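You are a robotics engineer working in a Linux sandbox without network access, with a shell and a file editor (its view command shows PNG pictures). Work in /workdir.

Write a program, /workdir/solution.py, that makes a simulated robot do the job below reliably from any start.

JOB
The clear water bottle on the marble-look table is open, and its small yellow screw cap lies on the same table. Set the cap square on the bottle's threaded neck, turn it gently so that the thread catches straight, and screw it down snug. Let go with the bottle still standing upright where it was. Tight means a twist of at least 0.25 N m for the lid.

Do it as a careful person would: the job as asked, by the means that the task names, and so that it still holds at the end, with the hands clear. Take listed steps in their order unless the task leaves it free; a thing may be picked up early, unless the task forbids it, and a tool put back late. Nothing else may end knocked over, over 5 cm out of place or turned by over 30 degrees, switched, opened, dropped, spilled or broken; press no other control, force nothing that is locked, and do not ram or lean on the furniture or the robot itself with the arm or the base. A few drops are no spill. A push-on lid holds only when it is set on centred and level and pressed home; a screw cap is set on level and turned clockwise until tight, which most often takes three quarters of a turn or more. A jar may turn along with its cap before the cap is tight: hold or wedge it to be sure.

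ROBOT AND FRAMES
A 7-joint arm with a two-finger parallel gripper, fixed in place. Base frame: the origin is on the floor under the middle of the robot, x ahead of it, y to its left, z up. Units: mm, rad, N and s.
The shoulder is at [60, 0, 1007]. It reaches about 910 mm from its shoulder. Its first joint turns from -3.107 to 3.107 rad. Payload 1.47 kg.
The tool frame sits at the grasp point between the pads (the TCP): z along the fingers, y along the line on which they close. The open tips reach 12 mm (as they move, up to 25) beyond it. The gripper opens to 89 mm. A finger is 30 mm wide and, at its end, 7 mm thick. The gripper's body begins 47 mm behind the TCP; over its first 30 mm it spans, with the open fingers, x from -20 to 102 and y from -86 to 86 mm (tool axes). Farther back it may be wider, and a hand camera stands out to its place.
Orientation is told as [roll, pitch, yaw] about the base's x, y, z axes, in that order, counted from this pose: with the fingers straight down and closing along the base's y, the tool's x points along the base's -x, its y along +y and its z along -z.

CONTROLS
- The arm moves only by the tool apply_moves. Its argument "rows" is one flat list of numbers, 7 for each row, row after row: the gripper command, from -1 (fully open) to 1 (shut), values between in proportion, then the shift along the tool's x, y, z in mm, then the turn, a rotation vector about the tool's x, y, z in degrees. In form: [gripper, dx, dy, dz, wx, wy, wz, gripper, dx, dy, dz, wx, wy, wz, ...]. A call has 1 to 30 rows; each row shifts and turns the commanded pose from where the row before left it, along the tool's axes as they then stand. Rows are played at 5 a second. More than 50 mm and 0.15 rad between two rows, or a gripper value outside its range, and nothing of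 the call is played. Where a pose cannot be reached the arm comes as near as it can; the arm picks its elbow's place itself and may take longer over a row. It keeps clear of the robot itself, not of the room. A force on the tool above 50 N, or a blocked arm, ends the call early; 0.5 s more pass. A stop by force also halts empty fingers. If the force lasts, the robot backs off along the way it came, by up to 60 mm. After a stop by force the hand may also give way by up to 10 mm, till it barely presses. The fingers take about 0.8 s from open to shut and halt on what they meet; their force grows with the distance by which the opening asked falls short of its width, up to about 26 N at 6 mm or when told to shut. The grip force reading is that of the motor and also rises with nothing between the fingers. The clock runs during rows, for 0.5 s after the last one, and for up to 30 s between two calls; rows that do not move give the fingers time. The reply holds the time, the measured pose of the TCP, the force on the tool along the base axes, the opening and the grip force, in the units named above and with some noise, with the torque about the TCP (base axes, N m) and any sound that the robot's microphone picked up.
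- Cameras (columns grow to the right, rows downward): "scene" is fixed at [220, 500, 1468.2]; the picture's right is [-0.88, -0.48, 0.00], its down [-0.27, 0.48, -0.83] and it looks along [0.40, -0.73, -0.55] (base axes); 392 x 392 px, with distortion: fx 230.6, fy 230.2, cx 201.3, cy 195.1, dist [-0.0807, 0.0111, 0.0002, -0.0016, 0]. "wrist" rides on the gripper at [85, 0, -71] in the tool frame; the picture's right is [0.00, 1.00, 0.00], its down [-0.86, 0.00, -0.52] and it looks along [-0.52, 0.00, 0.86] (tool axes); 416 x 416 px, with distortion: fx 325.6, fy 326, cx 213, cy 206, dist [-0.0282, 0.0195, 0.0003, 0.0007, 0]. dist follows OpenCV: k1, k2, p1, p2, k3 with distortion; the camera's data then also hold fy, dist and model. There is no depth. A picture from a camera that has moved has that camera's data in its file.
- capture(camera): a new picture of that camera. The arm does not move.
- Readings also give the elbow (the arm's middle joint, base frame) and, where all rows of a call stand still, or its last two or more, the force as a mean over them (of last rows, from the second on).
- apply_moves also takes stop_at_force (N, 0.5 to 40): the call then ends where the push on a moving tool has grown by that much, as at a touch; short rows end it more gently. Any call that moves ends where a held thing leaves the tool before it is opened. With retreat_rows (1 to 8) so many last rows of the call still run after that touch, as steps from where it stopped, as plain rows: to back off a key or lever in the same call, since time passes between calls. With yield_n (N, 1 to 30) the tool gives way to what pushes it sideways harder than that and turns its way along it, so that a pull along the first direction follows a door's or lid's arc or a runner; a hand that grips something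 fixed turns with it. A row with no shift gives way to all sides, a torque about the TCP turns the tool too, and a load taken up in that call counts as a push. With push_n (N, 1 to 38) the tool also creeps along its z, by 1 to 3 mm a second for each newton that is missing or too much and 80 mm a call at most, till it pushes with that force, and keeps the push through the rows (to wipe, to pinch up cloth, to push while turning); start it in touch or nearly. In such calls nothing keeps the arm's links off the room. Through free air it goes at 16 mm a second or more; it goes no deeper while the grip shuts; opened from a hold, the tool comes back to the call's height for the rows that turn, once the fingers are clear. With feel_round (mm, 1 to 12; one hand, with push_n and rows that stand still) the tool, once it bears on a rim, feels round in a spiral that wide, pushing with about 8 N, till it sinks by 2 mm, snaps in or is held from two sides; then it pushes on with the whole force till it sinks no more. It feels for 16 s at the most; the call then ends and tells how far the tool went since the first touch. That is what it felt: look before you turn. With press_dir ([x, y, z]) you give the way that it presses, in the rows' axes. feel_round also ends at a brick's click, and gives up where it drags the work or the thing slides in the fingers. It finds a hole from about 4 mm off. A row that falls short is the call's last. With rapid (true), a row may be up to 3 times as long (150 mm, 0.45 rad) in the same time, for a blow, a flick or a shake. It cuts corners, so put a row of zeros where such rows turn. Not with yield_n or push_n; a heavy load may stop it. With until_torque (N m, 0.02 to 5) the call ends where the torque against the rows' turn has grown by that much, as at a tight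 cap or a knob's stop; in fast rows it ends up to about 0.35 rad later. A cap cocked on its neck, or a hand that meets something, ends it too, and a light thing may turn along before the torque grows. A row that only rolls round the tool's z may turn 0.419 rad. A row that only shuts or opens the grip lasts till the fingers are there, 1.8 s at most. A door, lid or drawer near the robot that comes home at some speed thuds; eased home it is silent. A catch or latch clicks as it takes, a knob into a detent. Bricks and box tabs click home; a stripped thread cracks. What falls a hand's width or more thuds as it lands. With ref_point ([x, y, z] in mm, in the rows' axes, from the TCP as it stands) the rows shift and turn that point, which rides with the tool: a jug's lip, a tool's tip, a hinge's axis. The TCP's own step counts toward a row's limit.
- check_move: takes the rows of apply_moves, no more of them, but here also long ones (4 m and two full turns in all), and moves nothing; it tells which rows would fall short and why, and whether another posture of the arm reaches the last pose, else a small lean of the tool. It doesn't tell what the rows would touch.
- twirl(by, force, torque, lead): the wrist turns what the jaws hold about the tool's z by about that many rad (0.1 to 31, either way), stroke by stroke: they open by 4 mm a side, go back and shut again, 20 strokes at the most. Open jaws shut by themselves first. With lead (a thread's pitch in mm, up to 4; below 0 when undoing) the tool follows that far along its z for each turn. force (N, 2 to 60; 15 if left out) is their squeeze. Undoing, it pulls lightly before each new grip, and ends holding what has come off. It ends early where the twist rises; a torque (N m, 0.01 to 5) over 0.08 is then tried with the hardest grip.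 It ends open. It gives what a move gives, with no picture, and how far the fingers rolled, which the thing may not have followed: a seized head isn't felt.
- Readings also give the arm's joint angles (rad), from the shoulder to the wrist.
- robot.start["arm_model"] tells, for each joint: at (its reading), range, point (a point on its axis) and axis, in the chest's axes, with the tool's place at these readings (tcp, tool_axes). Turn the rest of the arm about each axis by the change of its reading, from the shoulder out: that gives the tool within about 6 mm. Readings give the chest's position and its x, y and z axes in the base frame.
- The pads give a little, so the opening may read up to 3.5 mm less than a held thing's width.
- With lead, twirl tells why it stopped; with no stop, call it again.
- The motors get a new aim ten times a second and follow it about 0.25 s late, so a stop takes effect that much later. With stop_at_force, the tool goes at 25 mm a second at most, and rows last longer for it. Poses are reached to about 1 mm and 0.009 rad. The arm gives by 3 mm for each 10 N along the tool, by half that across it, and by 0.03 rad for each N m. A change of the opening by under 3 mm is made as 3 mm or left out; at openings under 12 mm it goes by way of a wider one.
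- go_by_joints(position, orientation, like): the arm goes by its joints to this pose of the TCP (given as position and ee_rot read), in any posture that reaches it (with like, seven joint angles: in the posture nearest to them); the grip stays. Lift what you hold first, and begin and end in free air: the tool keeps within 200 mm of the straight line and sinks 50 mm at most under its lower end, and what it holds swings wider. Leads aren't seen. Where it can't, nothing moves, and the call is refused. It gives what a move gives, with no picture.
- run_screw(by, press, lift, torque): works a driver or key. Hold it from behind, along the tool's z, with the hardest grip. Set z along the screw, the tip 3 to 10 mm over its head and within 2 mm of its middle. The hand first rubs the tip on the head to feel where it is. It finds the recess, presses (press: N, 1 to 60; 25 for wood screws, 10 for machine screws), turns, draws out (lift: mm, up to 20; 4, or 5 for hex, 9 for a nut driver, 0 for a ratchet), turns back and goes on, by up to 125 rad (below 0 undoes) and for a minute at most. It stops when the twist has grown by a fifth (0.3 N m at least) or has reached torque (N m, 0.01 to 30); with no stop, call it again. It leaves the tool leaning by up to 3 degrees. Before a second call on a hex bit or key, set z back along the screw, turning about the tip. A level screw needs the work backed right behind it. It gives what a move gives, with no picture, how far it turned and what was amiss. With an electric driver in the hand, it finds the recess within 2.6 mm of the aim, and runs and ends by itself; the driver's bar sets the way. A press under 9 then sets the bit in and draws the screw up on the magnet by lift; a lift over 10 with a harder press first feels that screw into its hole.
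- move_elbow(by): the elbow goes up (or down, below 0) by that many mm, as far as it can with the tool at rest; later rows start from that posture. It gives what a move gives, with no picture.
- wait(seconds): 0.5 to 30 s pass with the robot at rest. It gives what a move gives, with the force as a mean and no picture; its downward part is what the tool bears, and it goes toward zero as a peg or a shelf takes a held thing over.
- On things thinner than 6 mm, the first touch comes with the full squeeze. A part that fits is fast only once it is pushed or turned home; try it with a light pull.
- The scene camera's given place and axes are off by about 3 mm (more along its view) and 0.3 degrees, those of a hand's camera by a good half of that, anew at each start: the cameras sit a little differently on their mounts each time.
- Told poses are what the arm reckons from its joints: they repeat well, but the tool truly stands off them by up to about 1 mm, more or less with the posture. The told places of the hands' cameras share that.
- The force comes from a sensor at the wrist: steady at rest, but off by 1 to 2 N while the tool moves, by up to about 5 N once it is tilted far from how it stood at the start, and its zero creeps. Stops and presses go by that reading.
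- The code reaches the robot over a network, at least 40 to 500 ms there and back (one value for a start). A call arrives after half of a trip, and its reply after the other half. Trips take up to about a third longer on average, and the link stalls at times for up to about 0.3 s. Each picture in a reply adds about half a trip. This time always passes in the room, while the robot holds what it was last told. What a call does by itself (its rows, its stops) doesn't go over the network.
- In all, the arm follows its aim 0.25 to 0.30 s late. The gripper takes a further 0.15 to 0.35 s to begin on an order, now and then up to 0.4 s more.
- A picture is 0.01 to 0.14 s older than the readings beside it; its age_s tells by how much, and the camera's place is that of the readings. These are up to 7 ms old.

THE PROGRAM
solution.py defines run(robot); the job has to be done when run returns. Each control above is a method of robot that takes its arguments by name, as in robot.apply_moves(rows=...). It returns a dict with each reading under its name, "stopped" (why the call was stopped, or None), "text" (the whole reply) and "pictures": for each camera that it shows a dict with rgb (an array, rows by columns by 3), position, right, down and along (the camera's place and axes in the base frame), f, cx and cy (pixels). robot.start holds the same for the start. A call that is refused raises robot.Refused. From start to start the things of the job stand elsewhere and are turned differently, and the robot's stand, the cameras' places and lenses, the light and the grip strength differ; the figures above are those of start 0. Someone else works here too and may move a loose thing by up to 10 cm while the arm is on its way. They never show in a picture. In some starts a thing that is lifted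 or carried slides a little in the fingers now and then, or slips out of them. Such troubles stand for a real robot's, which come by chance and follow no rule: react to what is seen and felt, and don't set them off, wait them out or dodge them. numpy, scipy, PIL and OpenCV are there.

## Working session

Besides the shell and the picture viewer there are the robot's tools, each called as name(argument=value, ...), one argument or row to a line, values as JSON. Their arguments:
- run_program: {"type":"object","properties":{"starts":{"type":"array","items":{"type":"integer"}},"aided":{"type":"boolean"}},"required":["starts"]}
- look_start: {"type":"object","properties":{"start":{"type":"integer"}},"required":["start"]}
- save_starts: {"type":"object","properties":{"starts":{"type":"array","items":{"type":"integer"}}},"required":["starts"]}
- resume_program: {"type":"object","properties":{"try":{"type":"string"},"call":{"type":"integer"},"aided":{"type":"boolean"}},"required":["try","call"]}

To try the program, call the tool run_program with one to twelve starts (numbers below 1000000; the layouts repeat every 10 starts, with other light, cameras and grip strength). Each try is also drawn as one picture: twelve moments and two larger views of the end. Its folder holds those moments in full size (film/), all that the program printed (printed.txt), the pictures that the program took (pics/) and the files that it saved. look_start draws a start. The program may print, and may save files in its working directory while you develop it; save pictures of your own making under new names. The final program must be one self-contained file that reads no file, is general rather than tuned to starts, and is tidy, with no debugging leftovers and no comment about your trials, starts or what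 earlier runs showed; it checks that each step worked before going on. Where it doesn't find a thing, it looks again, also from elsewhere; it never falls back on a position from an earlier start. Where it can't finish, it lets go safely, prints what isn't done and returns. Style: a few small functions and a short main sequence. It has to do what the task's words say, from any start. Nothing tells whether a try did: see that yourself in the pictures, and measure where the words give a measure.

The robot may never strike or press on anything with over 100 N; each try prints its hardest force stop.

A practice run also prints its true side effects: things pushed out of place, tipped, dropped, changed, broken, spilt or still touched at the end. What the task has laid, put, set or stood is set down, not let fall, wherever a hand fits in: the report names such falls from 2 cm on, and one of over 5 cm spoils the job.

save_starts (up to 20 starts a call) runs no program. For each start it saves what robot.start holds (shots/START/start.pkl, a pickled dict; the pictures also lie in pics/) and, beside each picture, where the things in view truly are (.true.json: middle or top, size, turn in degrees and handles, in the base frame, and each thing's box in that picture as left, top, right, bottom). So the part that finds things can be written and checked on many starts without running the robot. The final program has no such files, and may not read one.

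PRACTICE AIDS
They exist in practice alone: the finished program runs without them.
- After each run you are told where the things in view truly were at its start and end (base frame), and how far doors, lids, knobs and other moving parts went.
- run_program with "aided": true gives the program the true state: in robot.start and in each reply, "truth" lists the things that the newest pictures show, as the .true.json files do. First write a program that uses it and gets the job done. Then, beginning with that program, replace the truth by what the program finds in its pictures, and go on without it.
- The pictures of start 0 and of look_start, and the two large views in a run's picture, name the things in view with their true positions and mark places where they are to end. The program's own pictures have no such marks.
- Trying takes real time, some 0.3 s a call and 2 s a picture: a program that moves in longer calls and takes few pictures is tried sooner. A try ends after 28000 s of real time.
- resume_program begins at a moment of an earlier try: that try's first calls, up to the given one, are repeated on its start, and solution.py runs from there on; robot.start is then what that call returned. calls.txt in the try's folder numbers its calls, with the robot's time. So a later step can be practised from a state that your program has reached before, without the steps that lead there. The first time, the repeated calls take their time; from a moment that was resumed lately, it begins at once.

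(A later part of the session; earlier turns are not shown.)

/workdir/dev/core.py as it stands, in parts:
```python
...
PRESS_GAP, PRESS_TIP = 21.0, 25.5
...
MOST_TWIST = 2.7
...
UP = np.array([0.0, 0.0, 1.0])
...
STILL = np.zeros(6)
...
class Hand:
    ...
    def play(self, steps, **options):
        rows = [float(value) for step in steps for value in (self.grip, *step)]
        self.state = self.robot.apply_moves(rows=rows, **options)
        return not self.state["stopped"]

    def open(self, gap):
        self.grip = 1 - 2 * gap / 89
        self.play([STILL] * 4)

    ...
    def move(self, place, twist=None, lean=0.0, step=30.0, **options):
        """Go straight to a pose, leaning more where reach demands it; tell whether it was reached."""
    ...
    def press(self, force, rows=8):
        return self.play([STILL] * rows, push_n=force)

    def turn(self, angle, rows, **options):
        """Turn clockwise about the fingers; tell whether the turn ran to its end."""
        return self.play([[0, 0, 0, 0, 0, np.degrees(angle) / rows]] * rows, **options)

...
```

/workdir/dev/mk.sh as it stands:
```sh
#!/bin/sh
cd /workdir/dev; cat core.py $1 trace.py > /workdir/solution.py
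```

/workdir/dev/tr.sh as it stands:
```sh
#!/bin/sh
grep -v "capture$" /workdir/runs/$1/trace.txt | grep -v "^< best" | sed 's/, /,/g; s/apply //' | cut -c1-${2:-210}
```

```bash
cd /workdir; for s in 0 4 6 9 5; do echo == $s; dev/tr.sh 021_start$s 260 | sed -n '/> lower_onto/,$p' | grep -v "^  File\|^    [a-z~^]" ; done
```

```text
== 0
> lower_onto_neck (.,.,[-1.45,-1.1,0.0])
  26 8 {'stop_at_force': 5} t 53.4 [469.4,228.7,1132.3] [-0.002,0.002,0.066] j7 -2.698 F [-0.2,-0.2,0.2] T [0.03,-0.01,0.0] w 31.2 26.1 
        truth [('water',[469.0,229.0,986.0],-107.0,0),('lid',[471.0,228.0,1112.0],155.0,0)]
< find_edge (.,[469.4,228.7,1105.8],14.5,12,5.0) = [469.8,227.2,1105.8]
< find_edge (.,[467.76,227.66,1078.4],14.8,5,0.6) = [467.96,227.46,1078.4]
  28 2  t 54.5 [467.6,229.2,1133.2] [-0.002,0.002,0.066] j7 -2.697 F [-0.3,-0.1,0.1] T [0.02,-0.03,0.0] w 31.2 25.7 
        truth [('water',[469.0,229.0,986.0],-107.0,0),('lid',[469.0,229.0,1113.0],155.0,0)]
  29 14 {'push_n': 4} t 58.0 [467.2,229.3,1113.2] [-0.002,-0.002,0.066] j7 -2.697 F [-1.2,-0.6,4.9] T [0.03,-0.05,-0.03] w 31.2 25.6 
        truth [('water',[469.0,229.0,987.0],-107.0,0),('lid',[469.0,229.0,1093.0],156.0,0)]
< lower_onto_neck  = None
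> feel_top (.,.,2.7)
  30 4  t 60.2 [467.1,229.3,1113.2] [-0.002,-0.002,0.065] j7 -2.697 F [-0.4,-0.5,0.3] T [0.06,-0.05,0.0] w 44.5 0.0 
        truth [('water',[469.0,229.0,986.0],-106.0,0),('lid',[469.0,229.0,1093.0],156.0,0)]
  31 6  t 62.0 [470.2,228.0,1134.0] [0.005,0.004,0.064] j7 -2.704 F [-0.4,-0.2,-0.1] T [0.02,-0.04,0.0] w 44.5 0.0 
  32 2  t 63.0 [470.1,228.1,1134.0] [-0.004,0.0,0.064] j7 -2.698 F [-0.1,-0.4,0.2] T [0.05,-0.02,-0.01] w 44.5 0.1 
  33 4  t 64.8 [470.1,228.1,1134.0] [-0.004,0.0,0.064] j7 -2.698 F [-0.2,-0.3,0.3] T [0.05,-0.02,-0.01] w 21.1 0.0 
  34 10 {'push_n': 5} t 67.4 [469.9,227.8,1124.7] [-0.002,-0.004,0.064] j7 -2.7 F [-1.2,-0.7,4.6] T [0.03,-0.04,0.0] w 21.1 0.0 
        truth [('water',[469.0,229.0,987.0],-106.0,0),('lid',[469.0,229.0,1093.0],156.0,0)]
< feel_top  = 7.2
< set_cap_on  = 7.2
> run_down (.,.,7.2)
> regrip (.,.,7.2,2.7)
  35 4  t 68.8 [469.8,227.8,1126.8] [-0.004,0.0,0.065] j7 -2.698 F [-0.3,0.0,0.0] T [0.0,-0.04,-0.01] w 21.1 0.0 
        truth [('water',[469.0,229.0,986.0],-106.0,0),('lid',[469.0,229.0,1093.0],156.0,0)]
  36 4  t 70.6 [469.9,228.0,1128.0] [-0.007,0.007,0.065] j7 -2.698 F [-0.3,-0.3,0.2] T [0.05,-0.04,-0.01] w 44.5 0.0 
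  37 2  t 71.6 [469.7,228.6,1127.5] [0.004,-0.002,0.066] j7 -2.702 F [-0.3,-0.2,0.1] T [0.03,-0.03,-0.01] w 44.5 0.0 
  38 6 {'stop_at_force': 5} t 73.4 [468.7,228.1,1112.3] [0.004,-0.002,0.066] j7 -2.704 F [-0.3,-0.2,0.2] T [0.02,-0.04,0.0] w 44.5 0.1 
  39 4  t 75.2 [468.7,228.1,1112.3] [0.004,-0.002,0.066] j7 -2.704 F [-0.4,-0.2,0.1] T [0.03,-0.04,0.0] w 38.2 0.1 
  40 4  t 77.2 [468.7,228.2,1112.5] [0.004,-0.002,0.066] j7 -2.704 F [-0.4,0.3,0.5] T [0.03,-0.04,-0.02] w 31.2 25.7 
        truth [('water',[469.0,229.0,987.0],-106.0,0),('lid',[469.0,228.0,1093.0],156.0,0)]
< regrip  = None
  41 5 {'push_n': 11} t 78.8 [469.3,228.9,1112.5] [0.002,-0.007,0.065] j7 -2.7 F [-2.4,0.1,12.0] T [-0.17,0.11,-0.06] w 31.2 26.4 
        truth [('water',[469.0,229.0,987.0],-106.0,0),('lid',[469.0,229.0,1093.0],156.0,0)]
  42 30 {'push_n': 11,'until_torque': 0.07} t 88.3 [470.7,227.3,1109.5] [-0.007,0.0,1.843] j7 1.799 F [-0.5,-0.4,0.4] T [0.02,0.02,-0.01] w 30.8 25.6 stopped in row 26: the torque grew by the amount asked; the commanded pose is now the measured one
        truth [('water',[471.0,227.0,987.0],-117.0,0),('lid',[471.0,227.0,1090.0],-101.0,0)]
  43 4 {'push_n': 1} t 89.7 [470.7,227.3,1109.5] [-0.007,0.0,1.845] j7 1.799 F [-0.1,-0.4,2.5] T [-0.02,0.06,-0.01] w 30.8 25.8 
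> feel_top (.,.,0.25)
  44 4  t 91.5 [470.7,227.5,1108.7] [-0.009,0.0,1.845] j7 1.799 F [-0.3,-0.5,0.2] T [0.07,-0.03,-0.01] w 44.5 0.1 
        truth [('water',[471.0,227.0,986.0],-117.0,0),('lid',[471.0,227.0,1090.0],-101.0,0)]
  45 7  t 93.5 [470.2,228.0,1136.7] [-0.002,0.002,1.845] j7 1.805 F [-0.2,-0.4,-0.1] T [0.06,-0.02,0.0] w 44.5 0.0 
  46 20  t 98.1 [470.2,228.0,1136.2] [0.004,0.002,-2.388] j7 -0.246 F [-0.2,-0.2,-0.1] T [0.02,-0.02,-0.01] w 44.5 0.1 
  47 4  t 100.1 [470.2,228.0,1136.1] [0.004,0.002,-2.39] j7 -0.246 F [-0.3,-0.2,-0.1] T [0.03,-0.03,-0.01] w 21.1 0.0 
  48 10 {'push_n': 5} t 102.7 [470.5,228.1,1122.0] [0.004,0.006,-2.39] j7 -0.248 F [-1.2,-0.6,4.7] T [0.0,-0.01,0.0] w 21.1 0.1 
        truth [('water',[471.0,227.0,987.0],-117.0,0),('lid',[471.0,227.0,1090.0],-101.0,0)]
< feel_top  = 9.9
< run_down  = None
> tighten (.)
  49 8 {'push_n': 38} t 105.6 [470.3,229.6,1121.0] [0.007,0.019,-2.386] j7 -0.25 F [-5.0,-1.3,34.9] T [-0.16,0.36,-0.02] w 23.0 0.0 
        truth [('water',[471.0,227.0,987.0],-117.0,0),('lid',[472.0,228.0,1090.0],-101.0,0)]
  50 4 {'push_n': 38} t 107.0 [470.3,229.3,1121.3] [-0.002,0.011,-2.384] j7 -0.253 F [-5.5,-2.0,39.1] T [-0.07,0.27,-0.03] w 19.5 4.6 
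        truth [('water',[471.0,227.0,987.0],-117.0,0),('lid',[471.0,227.0,1090.0],-101.0,0)]
  51 13 {'push_n': 38} t 110.2 [472.0,230.9,1120.9] [-0.008,0.016,-2.826] j7 0.188 F [0.4,1.0,37.7] T [0.1,0.15,0.27] w 19.5 4.3 
        truth [('water',[472.0,229.0,986.0],-130.0,0),('lid',[472.0,229.0,1090.0],-126.0,0)]
  52 8 {'push_n': 38} t 112.4 [472.0,230.9,1120.9] [-0.008,0.016,-2.827] j7 0.19 F [0.2,1.0,37.7] T [0.09,0.15,0.22] w 19.5 4.9 
  53 4 {'push_n': 38} t 113.8 [472.1,231.4,1120.9] [0.0,0.004,-2.829] j7 0.199 F [-1.4,1.9,37.9] T [0.12,0.07,0.14] w 19.5 4.8 
  54 13 {'push_n': 38} t 117.0 [472.8,230.1,1120.6] [0.0,0.003,3.007] j7 0.644 F [-0.5,-1.4,38.2] T [-0.01,0.07,0.3] w 19.9 5.9 
        truth [('water',[472.0,227.0,986.0],-153.0,0),('lid',[472.0,227.0,1090.0],-151.0,0)]
< tighten  = None
  55 8 {'push_n': 1} t 118.8 [471.7,228.5,1122.7] [0.018,-0.024,2.999] j7 0.653 F [0.0,-0.8,0.8] T [0.06,-0.03,-0.02] w 20.3 0.1 stopped in row 7: the held thing left the tool; the commanded pose is now the measured one
        truth [('water',[471.0,228.0,987.0],-153.0,1),('lid',[471.0,229.0,1090.0],-151.0,1)]
  56 3 {'push_n': 1} t 120.0 [471.7,228.7,1122.5] [0.018,-0.024,2.999] j7 0.654 F [-0.2,-0.4,0.2] T [0.07,0.0,-0.01] w 20.3 0.1 
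        truth [('water',[472.0,227.0,986.0],-153.0,0),('lid',[472.0,227.0,1090.0],-151.0,0)]
  57 4  t 121.4 [471.8,228.6,1162.9] [-0.002,0.0,2.998] j7 0.654 F [-0.3,-0.4,-0.2] T [0.05,-0.03,0.0] w 20.3 0.1 
== 4
> lower_onto_neck (.,.,[-3.15,-1.9,0.0])
  26 8 {'stop_at_force': 5} t 57.5 [479.6,365.5,1130.3] [-0.002,0.002,0.268] j7 -2.548 F [-0.2,0.4,-0.1] T [-0.07,-0.02,0.01] w 30.8 26.9 
        truth [('water',[481.0,366.0,986.0],-135.0,0),('lid',[483.0,366.0,1114.0],169.0,0)]
< find_edge (.,[479.6,365.5,1103.8],14.5,12,5.0) = [482.7,365.0,1103.8]
< find_edge (.,[477.32,363.99,1077.0],14.8,5,0.6) = [477.72,364.19,1077.0]
  28 2  t 59.1 [475.7,364.8,1130.2] [-0.002,0.002,0.277] j7 -2.555 F [0.0,0.2,-0.2] T [-0.03,0.01,0.01] w 30.8 27.4 
        truth [('water',[481.0,366.0,986.0],-135.0,0),('lid',[479.0,366.0,1114.0],170.0,0)]
  29 14 {'push_n': 4} t 62.6 [475.2,365.5,1115.4] [-0.002,-0.003,0.277] j7 -2.557 F [-0.5,-0.1,3.7] T [-0.04,-0.08,0.01] w 30.8 26.8 
        truth [('water',[481.0,366.0,986.0],-135.0,0),('lid',[479.0,366.0,1099.0],170.0,0)]
  30 5  t 64.4 [474.9,365.2,1120.5] [0.002,0.005,0.277] j7 -2.557 F [-0.2,0.0,-0.3] T [0.0,-0.03,0.0] w 30.8 25.9 
        truth [('water',[481.0,366.0,986.0],-135.0,0),('lid',[479.0,366.0,1105.0],170.0,0)]
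< find_edge (.,[474.9,365.2,1097.1],14.5,12,5.0) = [476.2,364.3,1097.1]
< find_edge (.,[477.72,364.19,1077.0],14.8,5,0.6) = [477.82,364.39,1077.0]
  32 2  t 65.9 [477.1,364.8,1120.8] [0.002,0.005,0.277] j7 -2.559 F [-0.2,0.0,-0.3] T [-0.01,-0.04,0.01] w 30.8 27.0 
        truth [('water',[481.0,366.0,986.0],-135.0,0),('lid',[481.0,366.0,1105.0],170.0,0)]
  33 14 {'push_n': 4} t 69.4 [476.6,365.1,1109.1] [0.003,0.002,0.276] j7 -2.56 F [0.1,0.7,4.4] T [-0.02,0.06,-0.03] w 30.8 26.1 
        truth [('water',[480.0,366.0,987.0],-135.0,0),('lid',[480.0,366.0,1093.0],170.0,0)]
< lower_onto_neck  = None
> feel_top (.,.,2.7)
  34 4  t 71.8 [476.6,365.1,1109.2] [0.003,0.002,0.276] j7 -2.56 F [0.0,0.2,-0.1] T [-0.03,0.0,0.0] w 44.5 0.1 
        truth [('water',[480.0,366.0,986.0],-135.0,0),('lid',[480.0,366.0,1093.0],170.0,0)]
  35 7  t 74.0 [481.4,366.2,1132.9] [0.0,-0.005,0.276] j7 -2.557 F [-0.1,-0.2,-0.4] T [0.03,-0.01,0.01] w 44.5 0.0 
  36 2  t 75.1 [480.9,366.2,1132.5] [-0.004,0.0,0.271] j7 -2.55 F [-0.1,-0.1,-0.3] T [0.01,-0.02,0.01] w 44.5 0.0 
  37 4  t 77.5 [481.0,365.6,1132.3] [-0.004,0.0,0.271] j7 -2.55 F [-0.2,-0.3,-0.3] T [0.04,-0.02,0.01] w 21.1 0.0 
  38 10 {'push_n': 5} t 80.2 [481.3,365.7,1123.5] [0.0,-0.004,0.27] j7 -2.552 F [0.0,0.1,5.1] T [-0.02,0.03,0.0] w 21.1 0.3 
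< feel_top  = 7.0
< set_cap_on  = 7.0
> run_down (.,.,7.0)
> regrip (.,.,7.0,2.7)
  39 4  t 81.8 [481.3,366.1,1125.8] [0.002,0.005,0.27] j7 -2.552 F [-0.1,0.1,-0.1] T [-0.02,-0.02,0.01] w 21.1 0.2 
  40 4  t 84.0 [481.3,366.2,1125.9] [-0.006,0.007,0.27] j7 -2.55 F [-0.2,-0.1,-0.1] T [0.01,-0.04,0.0] w 44.5 0.0 
  41 2  t 85.1 [480.9,366.7,1126.0] [0.002,0.004,0.271] j7 -2.552 F [-0.3,0.3,-0.4] T [-0.04,-0.04,0.0] w 44.5 0.1 
  42 6 {'stop_at_force': 5} t 87.1 [480.9,365.5,1111.6] [0.0,-0.003,0.279] j7 -2.564 F [-0.2,0.0,-0.2] T [0.0,-0.04,0.0] w 44.5 0.0 
  43 4  t 89.0 [480.9,365.5,1111.8] [0.0,-0.004,0.274] j7 -2.559 F [-0.1,0.1,0.0] T [-0.02,-0.01,0.01] w 38.2 0.0 
  44 4  t 90.9 [480.8,365.6,1111.8] [0.0,-0.004,0.274] j7 -2.559 F [-0.5,0.4,0.1] T [0.01,-0.05,0.0] w 31.2 26.7 
        truth [('water',[480.0,366.0,987.0],-135.0,0),('lid',[480.0,365.0,1093.0],170.0,0)]
< regrip  = None
  45 5 {'push_n': 11} t 92.7 [480.7,366.3,1111.6] [0.0,-0.007,0.276] j7 -2.557 F [-2.3,-0.7,11.6] T [-0.16,0.08,0.03] w 31.2 27.3 
        truth [('water',[480.0,366.0,987.0],-135.0,0),('lid',[480.0,366.0,1093.0],170.0,0)]
  46 30 {'push_n': 11,'until_torque': 0.07} t 100.7 [481.9,364.9,1108.4] [-0.007,-0.009,1.16] j7 2.702 F [-0.5,-0.9,9.8] T [-0.1,-0.04,0.06] w 31.2 27.5 
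        truth [('water',[482.0,364.0,987.0],164.0,0),('lid',[482.0,364.0,1090.0],-140.0,0)]
  47 4 {'push_n': 1} t 102.2 [481.8,365.2,1108.5] [-0.007,-0.007,1.159] j7 2.705 F [1.0,0.1,1.4] T [0.08,-0.29,-0.04] w 31.2 26.9 
> feel_top (.,.,0.25)
  48 4  t 104.4 [481.3,365.7,1107.2] [-0.002,-0.004,1.161] j7 2.704 F [-0.2,0.0,-0.3] T [0.0,-0.04,0.0] w 44.5 0.0 
        truth [('water',[482.0,364.0,986.0],164.0,0),('lid',[482.0,364.0,1090.0],-140.0,0)]
  49 7  t 106.6 [481.5,365.8,1134.9] [-0.002,-0.004,1.161] j7 2.704 F [-0.1,-0.1,-0.4] T [0.0,-0.03,-0.01] w 44.5 0.1 
  50 28  t 112.9 [481.3,365.7,1135.3] [0.002,-0.005,-2.182] j7 -0.164 F [-0.1,0.0,-0.4] T [0.01,-0.02,0.01] w 44.5 0.1 
  51 4  t 114.8 [481.4,365.7,1135.3] [0.002,-0.005,-2.182] j7 -0.164 F [0.1,0.0,-0.5] T [0.0,0.02,0.01] w 21.1 0.0 
  52 10 {'push_n': 5} t 117.6 [481.2,365.9,1121.0] [0.004,0.0,-2.184] j7 -0.164 F [-0.3,0.1,5.0] T [0.0,-0.01,0.01] w 21.1 0.1 
< feel_top  = 9.5
> regrip (.,.,9.5,2.7)
  53 4  t 119.1 [481.5,365.8,1122.5] [-0.005,-0.007,-2.184] j7 -0.166 F [-0.1,-0.2,-0.4] T [0.01,-0.01,0.0] w 21.1 0.0 
! regrip Trouble('the hand was stopped on its way')
! run_down Trouble('the hand was stopped on its way')
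Traceback (most recent call last):
<run_path>.Trouble: the hand was stopped on its way

== 6
> lower_onto_neck (.,.,[2.05,-0.25,0.0])
  26 8 {'stop_at_force': 5} t 60.1 [339.6,410.4,1131.4] [0.002,0.002,0.53] j7 -2.656 F [0.1,0.1,0.0] T [-0.01,0.02,0.0] w 31.2 27.9 
        truth [('water',[339.0,410.0,986.0],165.0,0),('lid',[337.0,409.0,1112.0],-174.0,0)]
< find_edge (.,[339.6,410.4,1104.9],14.5,12,5.0) = [339.1,409.3,1104.9]
< find_edge (.,[340.97,409.63,1078.0],14.8,5,0.6) = [341.17,410.23,1078.0]
  28 2  t 61.8 [341.0,411.3,1131.2] [-0.003,-0.003,0.531] j7 -2.653 F [0.0,0.1,0.0] T [-0.01,0.0,0.0] w 31.2 27.4 
        truth [('water',[339.0,410.0,986.0],165.0,0),('lid',[338.0,409.0,1111.0],-174.0,1)]
  29 14 {'push_n': 4} t 65.5 [341.2,411.5,1116.0] [-0.003,-0.003,0.531] j7 -2.658 F [0.4,0.3,-0.3] T [0.0,-0.01,0.0] w 31.2 27.6 
        truth [('water',[339.0,410.0,987.0],165.0,0),('lid',[338.0,410.0,1096.0],-174.0,1)]
  30 5  t 67.4 [341.2,411.6,1125.7] [0.002,0.004,0.531] j7 -2.658 F [0.2,0.2,-0.1] T [-0.03,0.02,0.0] w 31.2 27.7 
        truth [('water',[339.0,410.0,987.0],165.0,0),('lid',[338.0,410.0,1106.0],-174.0,0)]
< find_edge (.,[341.2,411.6,1102.7],14.5,12,5.0) = [338.5,408.6,1102.7]
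< find_edge (.,[341.17,410.23,1078.0],14.8,5,0.6) = [341.17,410.03,1078.0]
  32 2  t 69.2 [343.5,412.4,1126.1] [-0.004,-0.003,0.53] j7 -2.655 F [-0.1,0.1,0.0] T [-0.01,-0.02,0.0] w 31.2 28.3 
        truth [('water',[339.0,410.0,987.0],165.0,0),('lid',[341.0,411.0,1106.0],-174.0,1)]
  33 14 {'push_n': 4} t 72.8 [343.6,412.6,1119.4] [-0.002,-0.005,0.53] j7 -2.656 F [0.0,0.2,3.3] T [0.0,0.03,-0.01] w 31.2 28.0 
        truth [('water',[339.0,410.0,986.0],165.0,0),('lid',[341.0,411.0,1100.0],-174.0,1)]
  34 5  t 74.8 [343.8,412.3,1125.8] [0.002,0.004,0.531] j7 -2.656 F [0.2,0.0,-0.1] T [0.0,0.03,-0.01] w 31.2 27.4 
        truth [('water',[339.0,410.0,986.0],165.0,0),('lid',[341.0,411.0,1106.0],-174.0,0)]
< find_edge (.,[343.8,412.3,1099.4],14.5,12,5.0) = [343.3,411.4,1099.4]
< find_edge (.,[341.17,410.03,1078.0],14.8,5,0.6) = [341.27,410.53,1078.0]
  36 2  t 76.5 [342.1,411.3,1125.5] [-0.004,-0.004,0.531] j7 -2.656 F [0.1,0.0,-0.3] T [0.0,0.01,-0.01] w 31.2 27.9 
        truth [('water',[339.0,410.0,986.0],165.0,0),('lid',[339.0,409.0,1106.0],-174.0,1)]
  37 14 {'push_n': 4} t 80.1 [342.2,411.1,1119.5] [-0.001,-0.007,0.531] j7 -2.66 F [-0.2,-0.6,4.8] T [0.03,0.03,0.0] w 31.2 28.1 
        truth [('water',[339.0,410.0,987.0],165.0,0),('lid',[339.0,409.0,1100.0],-174.0,1)]
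  38 5  t 82.0 [342.1,411.0,1124.9] [-0.003,0.007,0.529] j7 -2.655 F [0.1,0.0,-0.2] T [0.0,0.01,-0.01] w 31.2 28.1 
        truth [('water',[339.0,410.0,986.0],165.0,0),('lid',[339.0,409.0,1105.0],-174.0,1)]
< find_edge (.,[342.1,411.0,1098.4],14.5,12,5.0) = [341.1,409.4,1098.4]
< find_edge (.,[341.27,410.53,1078.0],14.8,5,0.6) = [340.97,409.93,1078.0]
  40 2  t 83.7 [342.2,411.9,1125.0] [0.003,0.002,0.529] j7 -2.658 F [0.0,-0.1,-0.2] T [0.02,-0.01,-0.01] w 31.2 27.7 
        truth [('water',[339.0,410.0,986.0],165.0,0),('lid',[339.0,410.0,1105.0],-174.0,0)]
  41 14 {'push_n': 4} t 87.4 [342.2,412.2,1112.9] [0.003,0.0,0.529] j7 -2.662 F [-0.3,-0.4,3.0] T [-0.08,0.02,0.0] w 31.2 28.0 
        truth [('water',[339.0,410.0,986.0],165.0,0),('lid',[339.0,410.0,1093.0],-174.0,0)]
< lower_onto_neck  = None
> feel_top (.,.,2.7)
  42 4  t 89.5 [341.9,412.3,1110.6] [0.003,0.0,0.529] j7 -2.662 F [-0.1,0.1,0.0] T [-0.01,-0.03,-0.01] w 44.4 0.1 
  43 7  t 91.7 [339.6,410.3,1136.2] [0.003,0.0,0.529] j7 -2.656 F [0.1,0.1,-0.3] T [0.0,0.0,-0.01] w 44.4 0.0 
  44 2  t 93.0 [339.6,410.4,1136.1] [-0.009,0.0,0.529] j7 -2.648 F [0.1,0.0,-0.2] T [0.01,0.01,-0.01] w 44.4 0.0 
  45 4  t 95.0 [339.6,410.4,1136.2] [-0.009,-0.002,0.529] j7 -2.648 F [0.0,0.0,-0.2] T [0.02,-0.01,0.0] w 21.1 0.1 
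  46 10 {'push_n': 5} t 98.0 [339.6,410.4,1124.7] [-0.007,-0.003,0.529] j7 -2.653 F [-0.4,-0.7,4.8] T [0.01,0.05,0.0] w 21.1 0.1 
        truth [('water',[339.0,411.0,987.0],165.0,0),('lid',[339.0,411.0,1093.0],-174.0,0)]
< feel_top  = 6.8
< set_cap_on  = 6.8
> run_down (.,.,6.8)
> regrip (.,.,6.8,2.7)
  47 4  t 99.6 [339.4,409.8,1127.9] [-0.002,0.004,0.529] j7 -2.656 F [-0.1,0.2,-0.3] T [-0.02,-0.02,-0.01] w 21.1 0.0 
        truth [('water',[339.0,410.0,986.0],165.0,0),('lid',[339.0,410.0,1093.0],-174.0,0)]
  48 4  t 102.0 [339.4,409.8,1128.0] [-0.002,0.004,0.529] j7 -2.656 F [-0.1,0.1,-0.3] T [-0.01,-0.02,-0.01] w 44.4 0.0 
  49 2  t 103.3 [339.2,410.1,1127.8] [0.006,-0.002,0.538] j7 -2.669 F [0.1,0.0,-0.2] T [0.0,0.0,-0.01] w 44.4 0.0 
  50 7 {'stop_at_force': 5} t 105.6 [338.7,410.3,1112.7] [0.0,-0.002,0.536] j7 -2.669 F [0.1,0.1,0.1] T [-0.01,0.0,0.0] w 44.4 0.0 
  51 4  t 107.7 [338.6,410.3,1112.8] [0.0,-0.002,0.536] j7 -2.669 F [0.2,0.1,0.0] T [-0.01,0.01,0.0] w 38.4 0.1 
  52 4  t 109.8 [338.6,410.4,1112.8] [0.0,-0.002,0.536] j7 -2.667 F [0.1,0.2,0.1] T [-0.01,0.01,-0.02] w 31.2 27.6 
< regrip  = None
  53 5 {'push_n': 11} t 111.6 [338.5,410.4,1112.8] [-0.003,-0.007,0.537] j7 -2.667 F [-0.6,-1.2,10.6] T [-0.24,0.05,0.01] w 31.2 28.2 
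  54 30 {'push_n': 11,'until_torque': 0.07} t 117.5 [340.1,409.6,1109.9] [0.0,0.005,2.47] j7 1.67 F [0.1,-0.8,0.1] T [-0.03,0.12,0.01] w 31.2 28.7 stopped in row 26: the torque grew by the amount asked; the commanded pose is now the measured one
        truth [('water',[340.0,410.0,987.0],164.0,0),('lid',[340.0,410.0,1090.0],-63.0,0)]
  55 4 {'push_n': 1} t 119.2 [339.9,410.5,1109.9] [0.002,0.005,2.47] j7 1.674 F [-0.1,-1.4,2.6] T [-0.17,0.08,0.0] w 31.2 27.8 
> feel_top (.,.,0.25)
  56 4  t 121.3 [339.9,410.2,1109.2] [-0.002,0.004,2.47] j7 1.672 F [0.3,0.0,0.0] T [0.01,0.04,-0.01] w 44.4 0.0 
        truth [('water',[340.0,410.0,986.0],164.0,0),('lid',[340.0,410.0,1090.0],-63.0,0)]
  57 7  t 123.5 [339.7,410.2,1136.5] [-0.002,0.004,2.47] j7 1.677 F [0.1,0.0,-0.4] T [0.01,0.01,0.0] w 44.4 0.1 
  58 19  t 128.2 [339.8,410.7,1136.3] [-0.004,-0.003,-1.915] j7 -0.215 F [0.2,0.1,0.1] T [-0.01,0.02,0.0] w 44.4 0.1 
  59 4  t 130.4 [339.8,410.7,1136.3] [-0.004,-0.003,-1.915] j7 -0.215 F [0.2,0.1,0.1] T [0.0,0.01,0.0] w 21.1 0.0 
  60 10 {'push_n': 5} t 133.3 [339.5,410.7,1121.8] [-0.002,0.0,-1.915] j7 -0.22 F [-0.3,-0.7,4.8] T [-0.03,0.0,0.01] w 21.1 0.4 
        truth [('water',[340.0,410.0,987.0],164.0,0),('lid',[340.0,410.0,1090.0],-63.0,0)]
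< feel_top  = 9.7
< run_down  = None
> tighten (.)
  61 8 {'push_n': 38} t 136.4 [338.1,411.3,1121.2] [0.005,0.024,-1.915] j7 -0.225 F [-4.6,-3.7,37.9] T [-0.32,0.35,-0.02] w 20.0 4.6 
        truth [('water',[340.0,410.0,987.0],164.0,0),('lid',[340.0,410.0,1090.0],-64.0,0)]
  62 4 {'push_n': 38} t 138.1 [338.3,412.4,1120.9] [0.003,0.002,-1.913] j7 -0.213 F [-3.5,-3.6,38.1] T [-0.14,0.19,-0.01] w 19.6 4.9 
        truth [('water',[340.0,410.0,987.0],164.0,0),('lid',[341.0,410.0,1090.0],-64.0,0)]
  63 13 {'push_n': 38} t 141.6 [339.5,413.7,1120.6] [-0.003,0.007,-2.36] j7 0.227 F [-0.8,0.9,37.9] T [0.04,0.15,0.23] w 19.6 5.2 
        truth [('water',[341.0,411.0,986.0],149.0,0),('lid',[341.0,411.0,1090.0],-89.0,0)]
  64 8 {'push_n': 38} t 144.0 [339.5,413.8,1120.6] [-0.004,0.007,-2.362] j7 0.229 F [-0.3,0.6,37.3] T [0.0,0.1,0.22] w 20.0 4.9 
  65 4 {'push_n': 38} t 145.7 [339.5,413.7,1120.5] [-0.004,0.007,-2.363] j7 0.23 F [0.5,2.5,38.3] T [0.07,0.12,0.19] w 20.0 5.0 
  66 13 {'push_n': 38} t 149.2 [339.5,413.1,1120.3] [0.005,0.005,-2.8] j7 0.672 F [-0.1,-0.3,38.0] T [-0.03,0.1,0.3] w 20.4 5.6 
        truth [('water',[340.0,410.0,986.0],126.0,0),('lid',[340.0,410.0,1090.0],-113.0,0)]
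< tighten  = None
  67 8 {'push_n': 1} t 151.1 [341.0,410.8,1122.2] [0.017,-0.023,-2.817] j7 0.688 F [0.1,-0.4,1.0] T [0.0,-0.02,0.0] w 20.9 0.0 stopped in row 6: the held thing left the tool; the commanded pose is now the measured one
        truth [('water',[340.0,410.0,987.0],125.0,0),('lid',[340.0,411.0,1090.0],-114.0,0)]
  68 3 {'push_n': 1} t 152.6 [340.9,411.0,1122.2] [0.017,-0.023,-2.817] j7 0.689 F [0.2,-0.3,0.7] T [-0.01,-0.02,-0.01] w 20.9 0.0 
  69 4  t 154.2 [340.3,410.9,1162.5] [-0.004,0.002,-2.817] j7 0.691 F [0.1,0.0,-0.2] T [0.01,0.01,0.0] w 20.9 0.1 
        truth [('water',[340.0,409.0,986.0],125.0,0),('lid',[340.0,409.0,1090.0],-114.0,0)]
== 9
> lower_onto_neck (.,.,[-0.25,-1.95,0.0])
  25 8 {'stop_at_force': 5} t 51.4 [336.6,220.3,1132.2] [-0.002,-0.002,0.232] j7 -2.611 F [0.1,0.1,-0.1] T [-0.02,0.01,0.0] w 31.3 27.7 
        truth [('water',[337.0,221.0,986.0],118.0,0),('lid',[338.0,220.0,1112.0],165.0,0)]
< find_edge (.,[336.6,220.3,1105.7],14.5,12,5.0) = [338.4,218.7,1105.7]
< find_edge (.,[336.46,218.32,1078.5],14.8,5,0.6) = [336.57,218.52,1078.5]
  27 2  t 52.7 [334.7,219.9,1132.3] [0.007,0.007,0.232] j7 -2.615 F [0.1,0.1,-0.1] T [-0.02,0.02,0.0] w 31.3 28.3 
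        truth [('water',[337.0,221.0,986.0],118.0,0),('lid',[336.0,220.0,1112.0],165.0,1)]
  28 14 {'push_n': 4} t 56.1 [334.9,220.3,1113.3] [0.009,0.004,0.232] j7 -2.611 F [-0.7,0.2,5.1] T [-0.05,0.03,-0.02] w 31.3 28.4 
        truth [('water',[335.0,221.0,987.0],118.0,0),('lid',[336.0,221.0,1093.0],165.0,1)]
< lower_onto_neck  = None
> feel_top (.,.,2.7)
  29 4  t 58.4 [334.8,220.4,1113.3] [0.007,0.006,0.232] j7 -2.611 F [0.1,0.2,0.1] T [-0.02,0.01,0.0] w 44.4 0.1 
        truth [('water',[334.0,221.0,986.0],118.0,0),('lid',[334.0,221.0,1093.0],165.0,0)]
  30 6  t 60.2 [336.4,220.0,1133.3] [-0.002,0.005,0.232] j7 -2.615 F [0.1,0.0,-0.4] T [0.0,0.01,0.0] w 44.4 0.1 
  31 2  t 61.2 [336.2,219.9,1133.3] [-0.002,-0.004,0.232] j7 -2.611 F [0.0,-0.1,0.1] T [0.01,-0.01,-0.01] w 44.4 0.0 
  32 4  t 63.3 [336.3,219.9,1133.3] [-0.002,-0.004,0.232] j7 -2.611 F [-0.2,0.0,-0.1] T [0.01,-0.03,-0.01] w 21.2 0.1 
  33 10 {'push_n': 5} t 65.9 [336.3,220.3,1124.7] [0.0,-0.006,0.232] j7 -2.609 F [-0.6,-0.3,5.0] T [-0.03,0.07,0.0] w 21.2 0.2 
        truth [('water',[334.0,221.0,987.0],118.0,0),('lid',[334.0,221.0,1093.0],165.0,0)]
< feel_top  = 7.3
< set_cap_on  = 7.3
> run_down (.,.,7.3)
> regrip (.,.,7.3,2.7)
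  34 4  t 67.4 [336.3,220.2,1127.4] [-0.002,-0.004,0.232] j7 -2.611 F [0.0,0.0,-0.3] T [0.01,0.0,0.0] w 21.2 0.1 
        truth [('water',[334.0,221.0,986.0],118.0,0),('lid',[334.0,221.0,1093.0],165.0,0)]
  35 4  t 69.4 [336.4,220.3,1127.4] [-0.002,-0.004,0.232] j7 -2.611 F [0.1,0.2,-0.2] T [-0.01,0.02,0.0] w 44.4 0.0 
  36 2  t 70.5 [337.0,220.5,1127.6] [-0.002,0.005,0.223] j7 -2.606 F [0.0,0.0,-0.1] T [0.01,0.0,0.0] w 44.4 0.1 
  37 6 {'stop_at_force': 5} t 72.3 [336.9,220.4,1112.6] [0.005,-0.002,0.223] j7 -2.604 F [0.0,-0.1,0.0] T [0.01,0.0,0.0] w 44.4 0.0 
  38 4  t 74.2 [337.0,220.5,1112.6] [0.005,-0.002,0.223] j7 -2.604 F [0.0,0.0,-0.2] T [0.0,0.0,0.0] w 38.3 0.1 
  39 4  t 76.0 [336.9,220.6,1112.7] [0.007,-0.002,0.223] j7 -2.604 F [-0.1,0.7,0.1] T [-0.01,0.01,-0.02] w 30.7 28.1 
        truth [('water',[334.0,221.0,987.0],118.0,0),('lid',[335.0,220.0,1093.0],165.0,0)]
< regrip  = None
  40 5 {'push_n': 11} t 77.7 [337.0,221.0,1112.7] [0.012,-0.005,0.223] j7 -2.606 F [-2.0,0.7,11.7] T [-0.02,0.14,-0.04] w 31.3 27.9 
        truth [('water',[334.0,221.0,987.0],118.0,0),('lid',[335.0,221.0,1093.0],165.0,0)]
  41 30 {'push_n': 11,'until_torque': 0.07} t 87.1 [337.9,221.8,1110.0] [-0.014,-0.007,2.087] j7 1.538 F [-0.2,0.8,0.2] T [-0.01,0.07,-0.02] w 30.7 28.2 stopped in row 26: the torque grew by the amount asked; the commanded pose is now the measured one
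        truth [('water',[339.0,222.0,987.0],106.0,1),('lid',[339.0,220.0,1091.0],-88.0,1)]
  42 4 {'push_n': 1} t 88.6 [337.7,222.1,1109.9] [-0.016,-0.007,2.087] j7 1.539 F [-0.1,1.0,2.6] T [-0.05,0.03,-0.03] w 30.7 28.4 
> feel_top (.,.,0.25)
  43 4  t 90.4 [337.7,222.2,1109.1] [-0.016,-0.007,2.087] j7 1.538 F [0.0,0.2,0.2] T [-0.02,0.0,0.0] w 44.4 0.0 
        truth [('water',[339.0,223.0,986.0],106.0,0),('lid',[339.0,223.0,1090.0],-88.0,0)]
  44 7  t 92.5 [337.6,221.8,1136.7] [0.002,0.003,2.087] j7 1.553 F [-0.2,0.2,0.0] T [-0.03,-0.03,0.0] w 44.4 0.1 
  45 20  t 97.1 [338.4,222.3,1137.0] [0.002,0.0,-2.213] j7 -0.316 F [0.1,0.3,0.0] T [-0.04,0.02,-0.01] w 44.4 0.0 
  46 4  t 99.2 [338.4,222.3,1137.0] [0.002,0.0,-2.213] j7 -0.316 F [0.2,0.3,0.0] T [-0.04,0.03,0.0] w 21.2 0.2 
  47 10 {'push_n': 5} t 101.8 [338.0,222.1,1122.0] [0.002,0.004,-2.213] j7 -0.318 F [-0.7,-0.3,6.5] T [-0.08,0.06,0.0] w 21.2 0.1 
        truth [('water',[339.0,223.0,987.0],106.0,0),('lid',[339.0,223.0,1090.0],-88.0,0)]
< feel_top  = 10.0
< run_down  = None
> tighten (.)
  48 8 {'push_n': 38} t 104.6 [338.4,223.2,1121.5] [0.004,0.021,-2.217] j7 -0.316 F [-5.4,-1.8,37.2] T [-0.19,0.41,0.02] w 19.7 4.3 
        truth [('water',[340.0,223.0,987.0],106.0,0),('lid',[341.0,224.0,1090.0],-88.0,0)]
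  49 4 {'push_n': 38} t 106.0 [338.1,223.6,1121.3] [-0.002,0.009,-2.215] j7 -0.316 F [-5.1,-0.8,38.7] T [-0.13,0.36,-0.01] w 19.7 4.6 
        truth [('water',[339.0,224.0,987.0],106.0,0),('lid',[340.0,224.0,1090.0],-88.0,0)]
  50 13 {'push_n': 38} t 109.3 [339.9,225.4,1120.9] [-0.007,0.018,-2.66] j7 0.103 F [0.0,2.6,37.6] T [0.07,0.18,0.2] w 19.7 4.4 
        truth [('water',[342.0,225.0,986.0],93.0,0),('lid',[342.0,225.0,1090.0],-113.0,0)]
  51 8 {'push_n': 38} t 111.5 [339.9,225.5,1120.9] [-0.005,0.016,-2.66] j7 0.106 F [-0.4,2.5,37.7] T [0.06,0.19,0.13] w 19.7 4.7 
  52 4 {'push_n': 38} t 113.0 [340.1,225.8,1120.9] [-0.002,0.007,-2.661] j7 0.11 F [-0.5,4.0,38.5] T [0.15,0.12,0.12] w 19.7 4.0 
  53 13 {'push_n': 38} t 116.2 [340.3,223.8,1120.7] [0.009,0.003,-3.101] j7 0.529 F [-0.5,-1.2,38.4] T [-0.08,0.03,0.3] w 20.0 5.1 
        truth [('water',[342.0,222.0,986.0],73.0,0),('lid',[342.0,222.0,1090.0],-138.0,0)]
< tighten  = None
  54 8 {'push_n': 1} t 117.9 [339.2,222.7,1122.6] [0.019,-0.023,-3.112] j7 0.538 F [0.7,0.0,1.2] T [-0.02,0.01,-0.01] w 20.3 0.0 stopped in row 6: the held thing left the tool; the commanded pose is now the measured one
        truth [('water',[341.0,222.0,987.0],73.0,1),('lid',[340.0,224.0,1090.0],-138.0,1)]
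  55 3 {'push_n': 1} t 119.2 [339.0,222.8,1122.6] [0.019,-0.023,-3.112] j7 0.538 F [0.5,-0.1,0.8] T [-0.02,-0.02,-0.01] w 20.3 0.1 
        truth [('water',[341.0,223.0,987.0],73.0,1),('lid',[340.0,224.0,1090.0],-138.0,1)]
  56 4  t 120.6 [339.1,222.9,1163.6] [0.005,-0.002,-3.11] j7 0.539 F [0.0,0.2,-0.1] T [-0.03,-0.01,-0.01] w 20.3 0.1 
        truth [('water',[342.0,221.0,986.0],73.0,0),('lid',[342.0,221.0,1090.0],-138.0,0)]
== 5
> lower_onto_neck (.,.,[0.3,-1.55,0.0])
  38 8 {'stop_at_force': 5} t 89.0 [446.1,364.9,1130.0] [0.0,0.0,0.316] j7 -2.597 F [-0.2,0.1,0.2] T [-0.03,-0.03,0.01] w 30.7 27.8 
        truth [('water',[447.0,365.0,986.0],-155.0,0),('lid',[446.0,364.0,1112.0],171.0,1)]
< find_edge (.,[446.1,364.9,1103.5],14.5,12,5.0) = [447.7,363.3,1103.5]
< find_edge (.,[447.11,363.67,1076.6],14.8,5,0.6) = [447.31,363.48,1076.6]
  40 2  t 90.4 [446.2,365.0,1130.0] [0.0,0.002,0.316] j7 -2.597 F [-0.2,0.3,0.3] T [-0.05,-0.03,0.01] w 30.7 28.0 
        truth [('water',[447.0,365.0,986.0],-155.0,0),('lid',[446.0,364.0,1111.0],171.0,1)]
  41 14 {'push_n': 4} t 93.9 [446.0,365.8,1111.4] [0.003,0.0,0.316] j7 -2.602 F [-0.2,0.9,4.9] T [-0.04,0.12,0.02] w 30.7 28.3 
        truth [('water',[446.0,366.0,987.0],-155.0,0),('lid',[446.0,365.0,1093.0],171.0,0)]
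< lower_onto_neck  = None
> feel_top (.,.,2.7)
  42 4  t 96.2 [446.1,366.1,1111.4] [0.003,0.002,0.316] j7 -2.602 F [-0.1,0.3,0.4] T [-0.05,0.0,0.01] w 44.4 0.0 
        truth [('water',[447.0,366.0,986.0],-155.0,0),('lid',[447.0,366.0,1093.0],171.0,0)]
  43 6  t 98.1 [447.3,364.2,1132.1] [-0.008,0.002,0.316] j7 -2.594 F [-0.2,0.3,0.2] T [-0.06,-0.03,0.0] w 44.4 0.1 
  44 2  t 99.2 [447.1,363.7,1132.4] [0.002,0.002,0.316] j7 -2.601 F [0.0,0.2,0.3] T [-0.05,0.0,0.01] w 44.4 0.1 
  45 4  t 101.1 [447.1,363.7,1132.5] [0.002,0.002,0.316] j7 -2.601 F [0.1,0.4,0.2] T [-0.07,0.02,0.01] w 21.1 0.1 
  46 10 {'push_n': 5} t 103.8 [447.2,363.7,1123.2] [0.004,-0.002,0.316] j7 -2.604 F [-0.4,-0.1,4.8] T [-0.05,0.01,0.02] w 21.1 0.2 
< feel_top  = 6.9
< set_cap_on  = 6.9
> run_down (.,.,6.9)
> regrip (.,.,6.9,2.7)
  47 4  t 105.3 [447.1,363.7,1125.2] [0.002,0.002,0.316] j7 -2.602 F [-0.4,0.3,0.3] T [-0.05,-0.06,0.01] w 21.1 0.1 
! regrip Trouble('the hand was stopped on its way')
! run_down Trouble('the hand was stopped on its way')
Traceback (most recent call last):
<run_path>.Trouble: the hand was stopped on its way
```

```bash
cd /workdir; cat dev/x1.py; sed -n 30,36p runs/021_start0/calls.txt; python - <<'E'
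import pickle
l=pickle.load(open('runs/021_start0/log.pkl','rb'))
print(l[0][1]['arm_model'])
print(l[42][1]['text'])
E
```

```text
def run(robot):
    hand = Hand(robot)
    axis = at_height(hand.place, 1080.)
    axis[:2] = 541, 266.3
    z = hand.place[2]
    hand.open(44)
    for gap in (24, 16, 20, 27):
        _say('GAP', gap)
        hand.move(at_height(axis, z + 17), 0.0, step=5)
        hand.open(gap)
        hand.press(6, 6)
        hand.look()
        hand.press(38)
        hand.straighten(38)
        hand.turn(axis, 0.45, 0.035, push_n=38)
        hand.press(1)
        hand.move(at_height(hand.place, z + 17), step=3)
        hand.open(44)
30 60.2 s apply_moves
31 62.0 s apply_moves
32 63.0 s apply_moves
33 64.8 s apply_moves
34 67.4 s apply_moves
35 68.8 s apply_moves
36 70.6 s apply_moves
{'at': [-1.88496, -0.64246, 0.79796, 1.39749, 0.53913, 2.15269, 2.2616], 'range': [[-3.05433, 3.05433], [-2.02458, 2.05949], [-3.05433, 3.05433], [-0.05236, 3.15905], [-3.05433, 3.05433], [-1.65806, 3.10669], [-3.05433, 3.05433]], 'point': [[60.0, 0.0, 0.0], [60.0, 0.0, 0.0], [114.3, 166.9, 234.6], [140.9, 127.4, 256.6], [330.6, -39.4, 500.5], [330.6, -39.4, 500.5], [379.1, -98.0, 403.5]], 'axis': [[0.0, 0.0, 1.0], [0.951, -0.3091, 0.0], [0.1852, 0.5698, 0.8007], [0.8412, 0.3294, -0.4289], [0.5324, -0.6433, 0.5501], [0.7705, 0.6375, -0.0002], [0.0002, -0.0006, -1.0]], 'slides': [False, False, False, False, False, False, False], 'tcp': [379.1, -98.1, 253.8], 'tool_axes': [[-1.0, -0.0004, -0.0002], [-0.0004, 1.0, -0.0006], [0.0002, -0.0006, -1.0]]}
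time: 88.3
position: [470.7, 227.3, 1109.5]
ee_rot: [-0.007, 0.0, 1.843]
wrist_force: [-0.5, -0.4, 0.4]
wrist_torque: [0.02, 0.02, -0.01]
grip_width: 30.8
gripper_force: 25.6
joint angles: [0.262, -0.028, 0.241, 1.663, 0.003, 1.497, 1.799]
elbow: [98.0, 23.0, 1301.2]
joints allow a turn about the tool's z of: [1.222, -4.712]
chest position: [0.0, 0.1, 1007.0]
chest axes: [[1.0, 0.0, 0.0], [0.0, 1.0, 0.0], [0.0, 0.0, 1.0]]
stopped in row 26: the torque grew by the amount asked; the commanded pose is now the measured one
```

```bash
cd /workdir; cat > dev/x2.py <<'E'

def run(robot):
    hand = Hand(robot)
    hand.grip = 1 - 2*PRESS_GAP/89
    hand.press(20, 6)
    hand.play([STILL]*6, push_n=20, yield_n=1)
    hand.turn(2*MOST_TWIST, 30, push_n=20, until_torque=0.09)
    hand.press(5, 6)
    hand.press(38)
    hand.play([STILL]*8, push_n=38, yield_n=1)
    hand.turn(0.3, 9, push_n=38)
    hand.turn(0.2, 6, push_n=38)
    hand.turn(0.2, 6, push_n=38)
    hand.press(1)
    hand.press(1, 3)
    hand.move(hand.place + 30*UP)
E
dev/mk.sh x2.py
```

```text
(no output)
```

resume_program(
  try="021_start0",
  call=34,
  aided=true,
)

```text
start 0: the program ran to its end; ended at 100 s after 12 calls; force stops 1, the hardest at 52 N; side effects: none; picture: runs/022_start0/film.png
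truly, at the start (base frame, mm): water bottle middle [469.0, 229.0, 986.0], turned -107.0 degrees
truly, at the end (base frame, mm): water bottle middle [467.0, 225.0, 986.0], turned 178.0 degrees; lid middle [467.0, 225.0, 1090.0], turned -179.0 degrees; small parcel middle [749.0, 326.0, 927.0], turned -47.0 degrees; white backing paper middle [435.0, 504.0, 884.0], its own corners [[362.0, 509.0, 885.0], [430.0, 433.0, 897.0], [508.0, 499.0, 890.0], [440.0, 577.0, 884.0]], 100% lying open; fragile sticker middle [435.0, 504.0, 884.0], its own corners [[365.0, 509.0, 885.0], [430.0, 436.0, 897.0], [505.0, 500.0, 889.0], [440.0, 575.0, 883.0]], 100% lying open; white backing paper middle [433.0, 540.0, 883.0], its own corners [[363.0, 563.0, 885.0], [410.0, 471.0, 884.0], [502.0, 518.0, 886.0], [455.0, 610.0, 888.0]], 100% lying open; fragile sticker middle [433.0, 540.0, 883.0], its own corners [[365.0, 562.0, 885.0], [411.0, 473.0, 884.0], [500.0, 519.0, 886.0], [454.0, 607.0, 888.0]], 100% lying open; fragile sticker middle [431.0, 569.0, 884.0], its own corners [[451.0, 635.0, 895.0], [364.0, 589.0, 890.0], [411.0, 501.0, 881.0], [499.0, 549.0, 887.0]], 100% lying open
```

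resume_program(
  try="021_start4",
  call=38,
  aided=true,
)

```text
start 4: the program ran to its end; ended at 113 s after 12 calls; force stops 0; side effects: none; picture: runs/023_start4/film.png
truly, at the start (base frame, mm): water bottle middle [481.0, 366.0, 986.0], turned -135.0 degrees
truly, at the end (base frame, mm): water bottle middle [485.0, 359.0, 987.0], turned -178.0 degrees; lid middle [485.0, 359.0, 1090.0], turned -131.0 degrees; white backing paper middle [471.0, 610.0, 884.0], its own corners [[397.0, 615.0, 885.0], [466.0, 539.0, 897.0], [544.0, 605.0, 890.0], [475.0, 683.0, 884.0]], 100% lying open; fragile sticker middle [471.0, 610.0, 884.0], its own corners [[400.0, 615.0, 885.0], [466.0, 542.0, 897.0], [541.0, 606.0, 889.0], [475.0, 681.0, 883.0]], 100% lying open; white backing paper middle [460.0, 627.0, 883.0], its own corners [[388.0, 637.0, 886.0], [450.0, 555.0, 889.0], [533.0, 618.0, 886.0], [470.0, 700.0, 885.0]], 100% lying open; fragile sticker middle [460.0, 627.0, 883.0], its own corners [[391.0, 637.0, 886.0], [451.0, 558.0, 888.0], [530.0, 618.0, 886.0], [470.0, 697.0, 885.0]], 100% lying open; small parcel middle [785.0, 432.0, 927.0], turned -47.0 degrees; white backing paper middle [468.0, 647.0, 883.0], its own corners [[398.0, 669.0, 885.0], [446.0, 577.0, 884.0], [538.0, 624.0, 886.0], [490.0, 716.0, 888.0]], 100% lying open; fragile sticker middle [468.0, 647.0, 883.0], its own corners [[401.0, 668.0, 885.0], [446.0, 579.0, 884.0], [535.0, 625.0, 886.0], [489.0, 714.0, 888.0]], 100% lying open; white backing paper middle [462.0, 660.0, 883.0], its own corners [[390.0, 675.0, 886.0], [447.0, 588.0, 883.0], [534.0, 645.0, 886.0], [477.0, 731.0, 891.0]], 100% lying open; fragile sticker middle [462.0, 660.0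, 883.0], its own corners [[393.0, 674.0, 886.0], [448.0, 591.0, 882.0], [531.0, 646.0, 885.0], [476.0, 729.0, 890.0]], 100% lying open; white backing paper middle [467.0, 675.0, 884.0], its own corners [[487.0, 744.0, 896.0], [397.0, 695.0, 891.0], [445.0, 605.0, 881.0], [537.0, 654.0, 887.0]], 100% lying open; fragile sticker middle [467.0, 675.0, 884.0], its own corners [[487.0, 741.0, 895.0], [399.0, 695.0, 890.0], [446.0, 607.0, 881.0], [534.0, 655.0, 887.0]], 100% lying open
```

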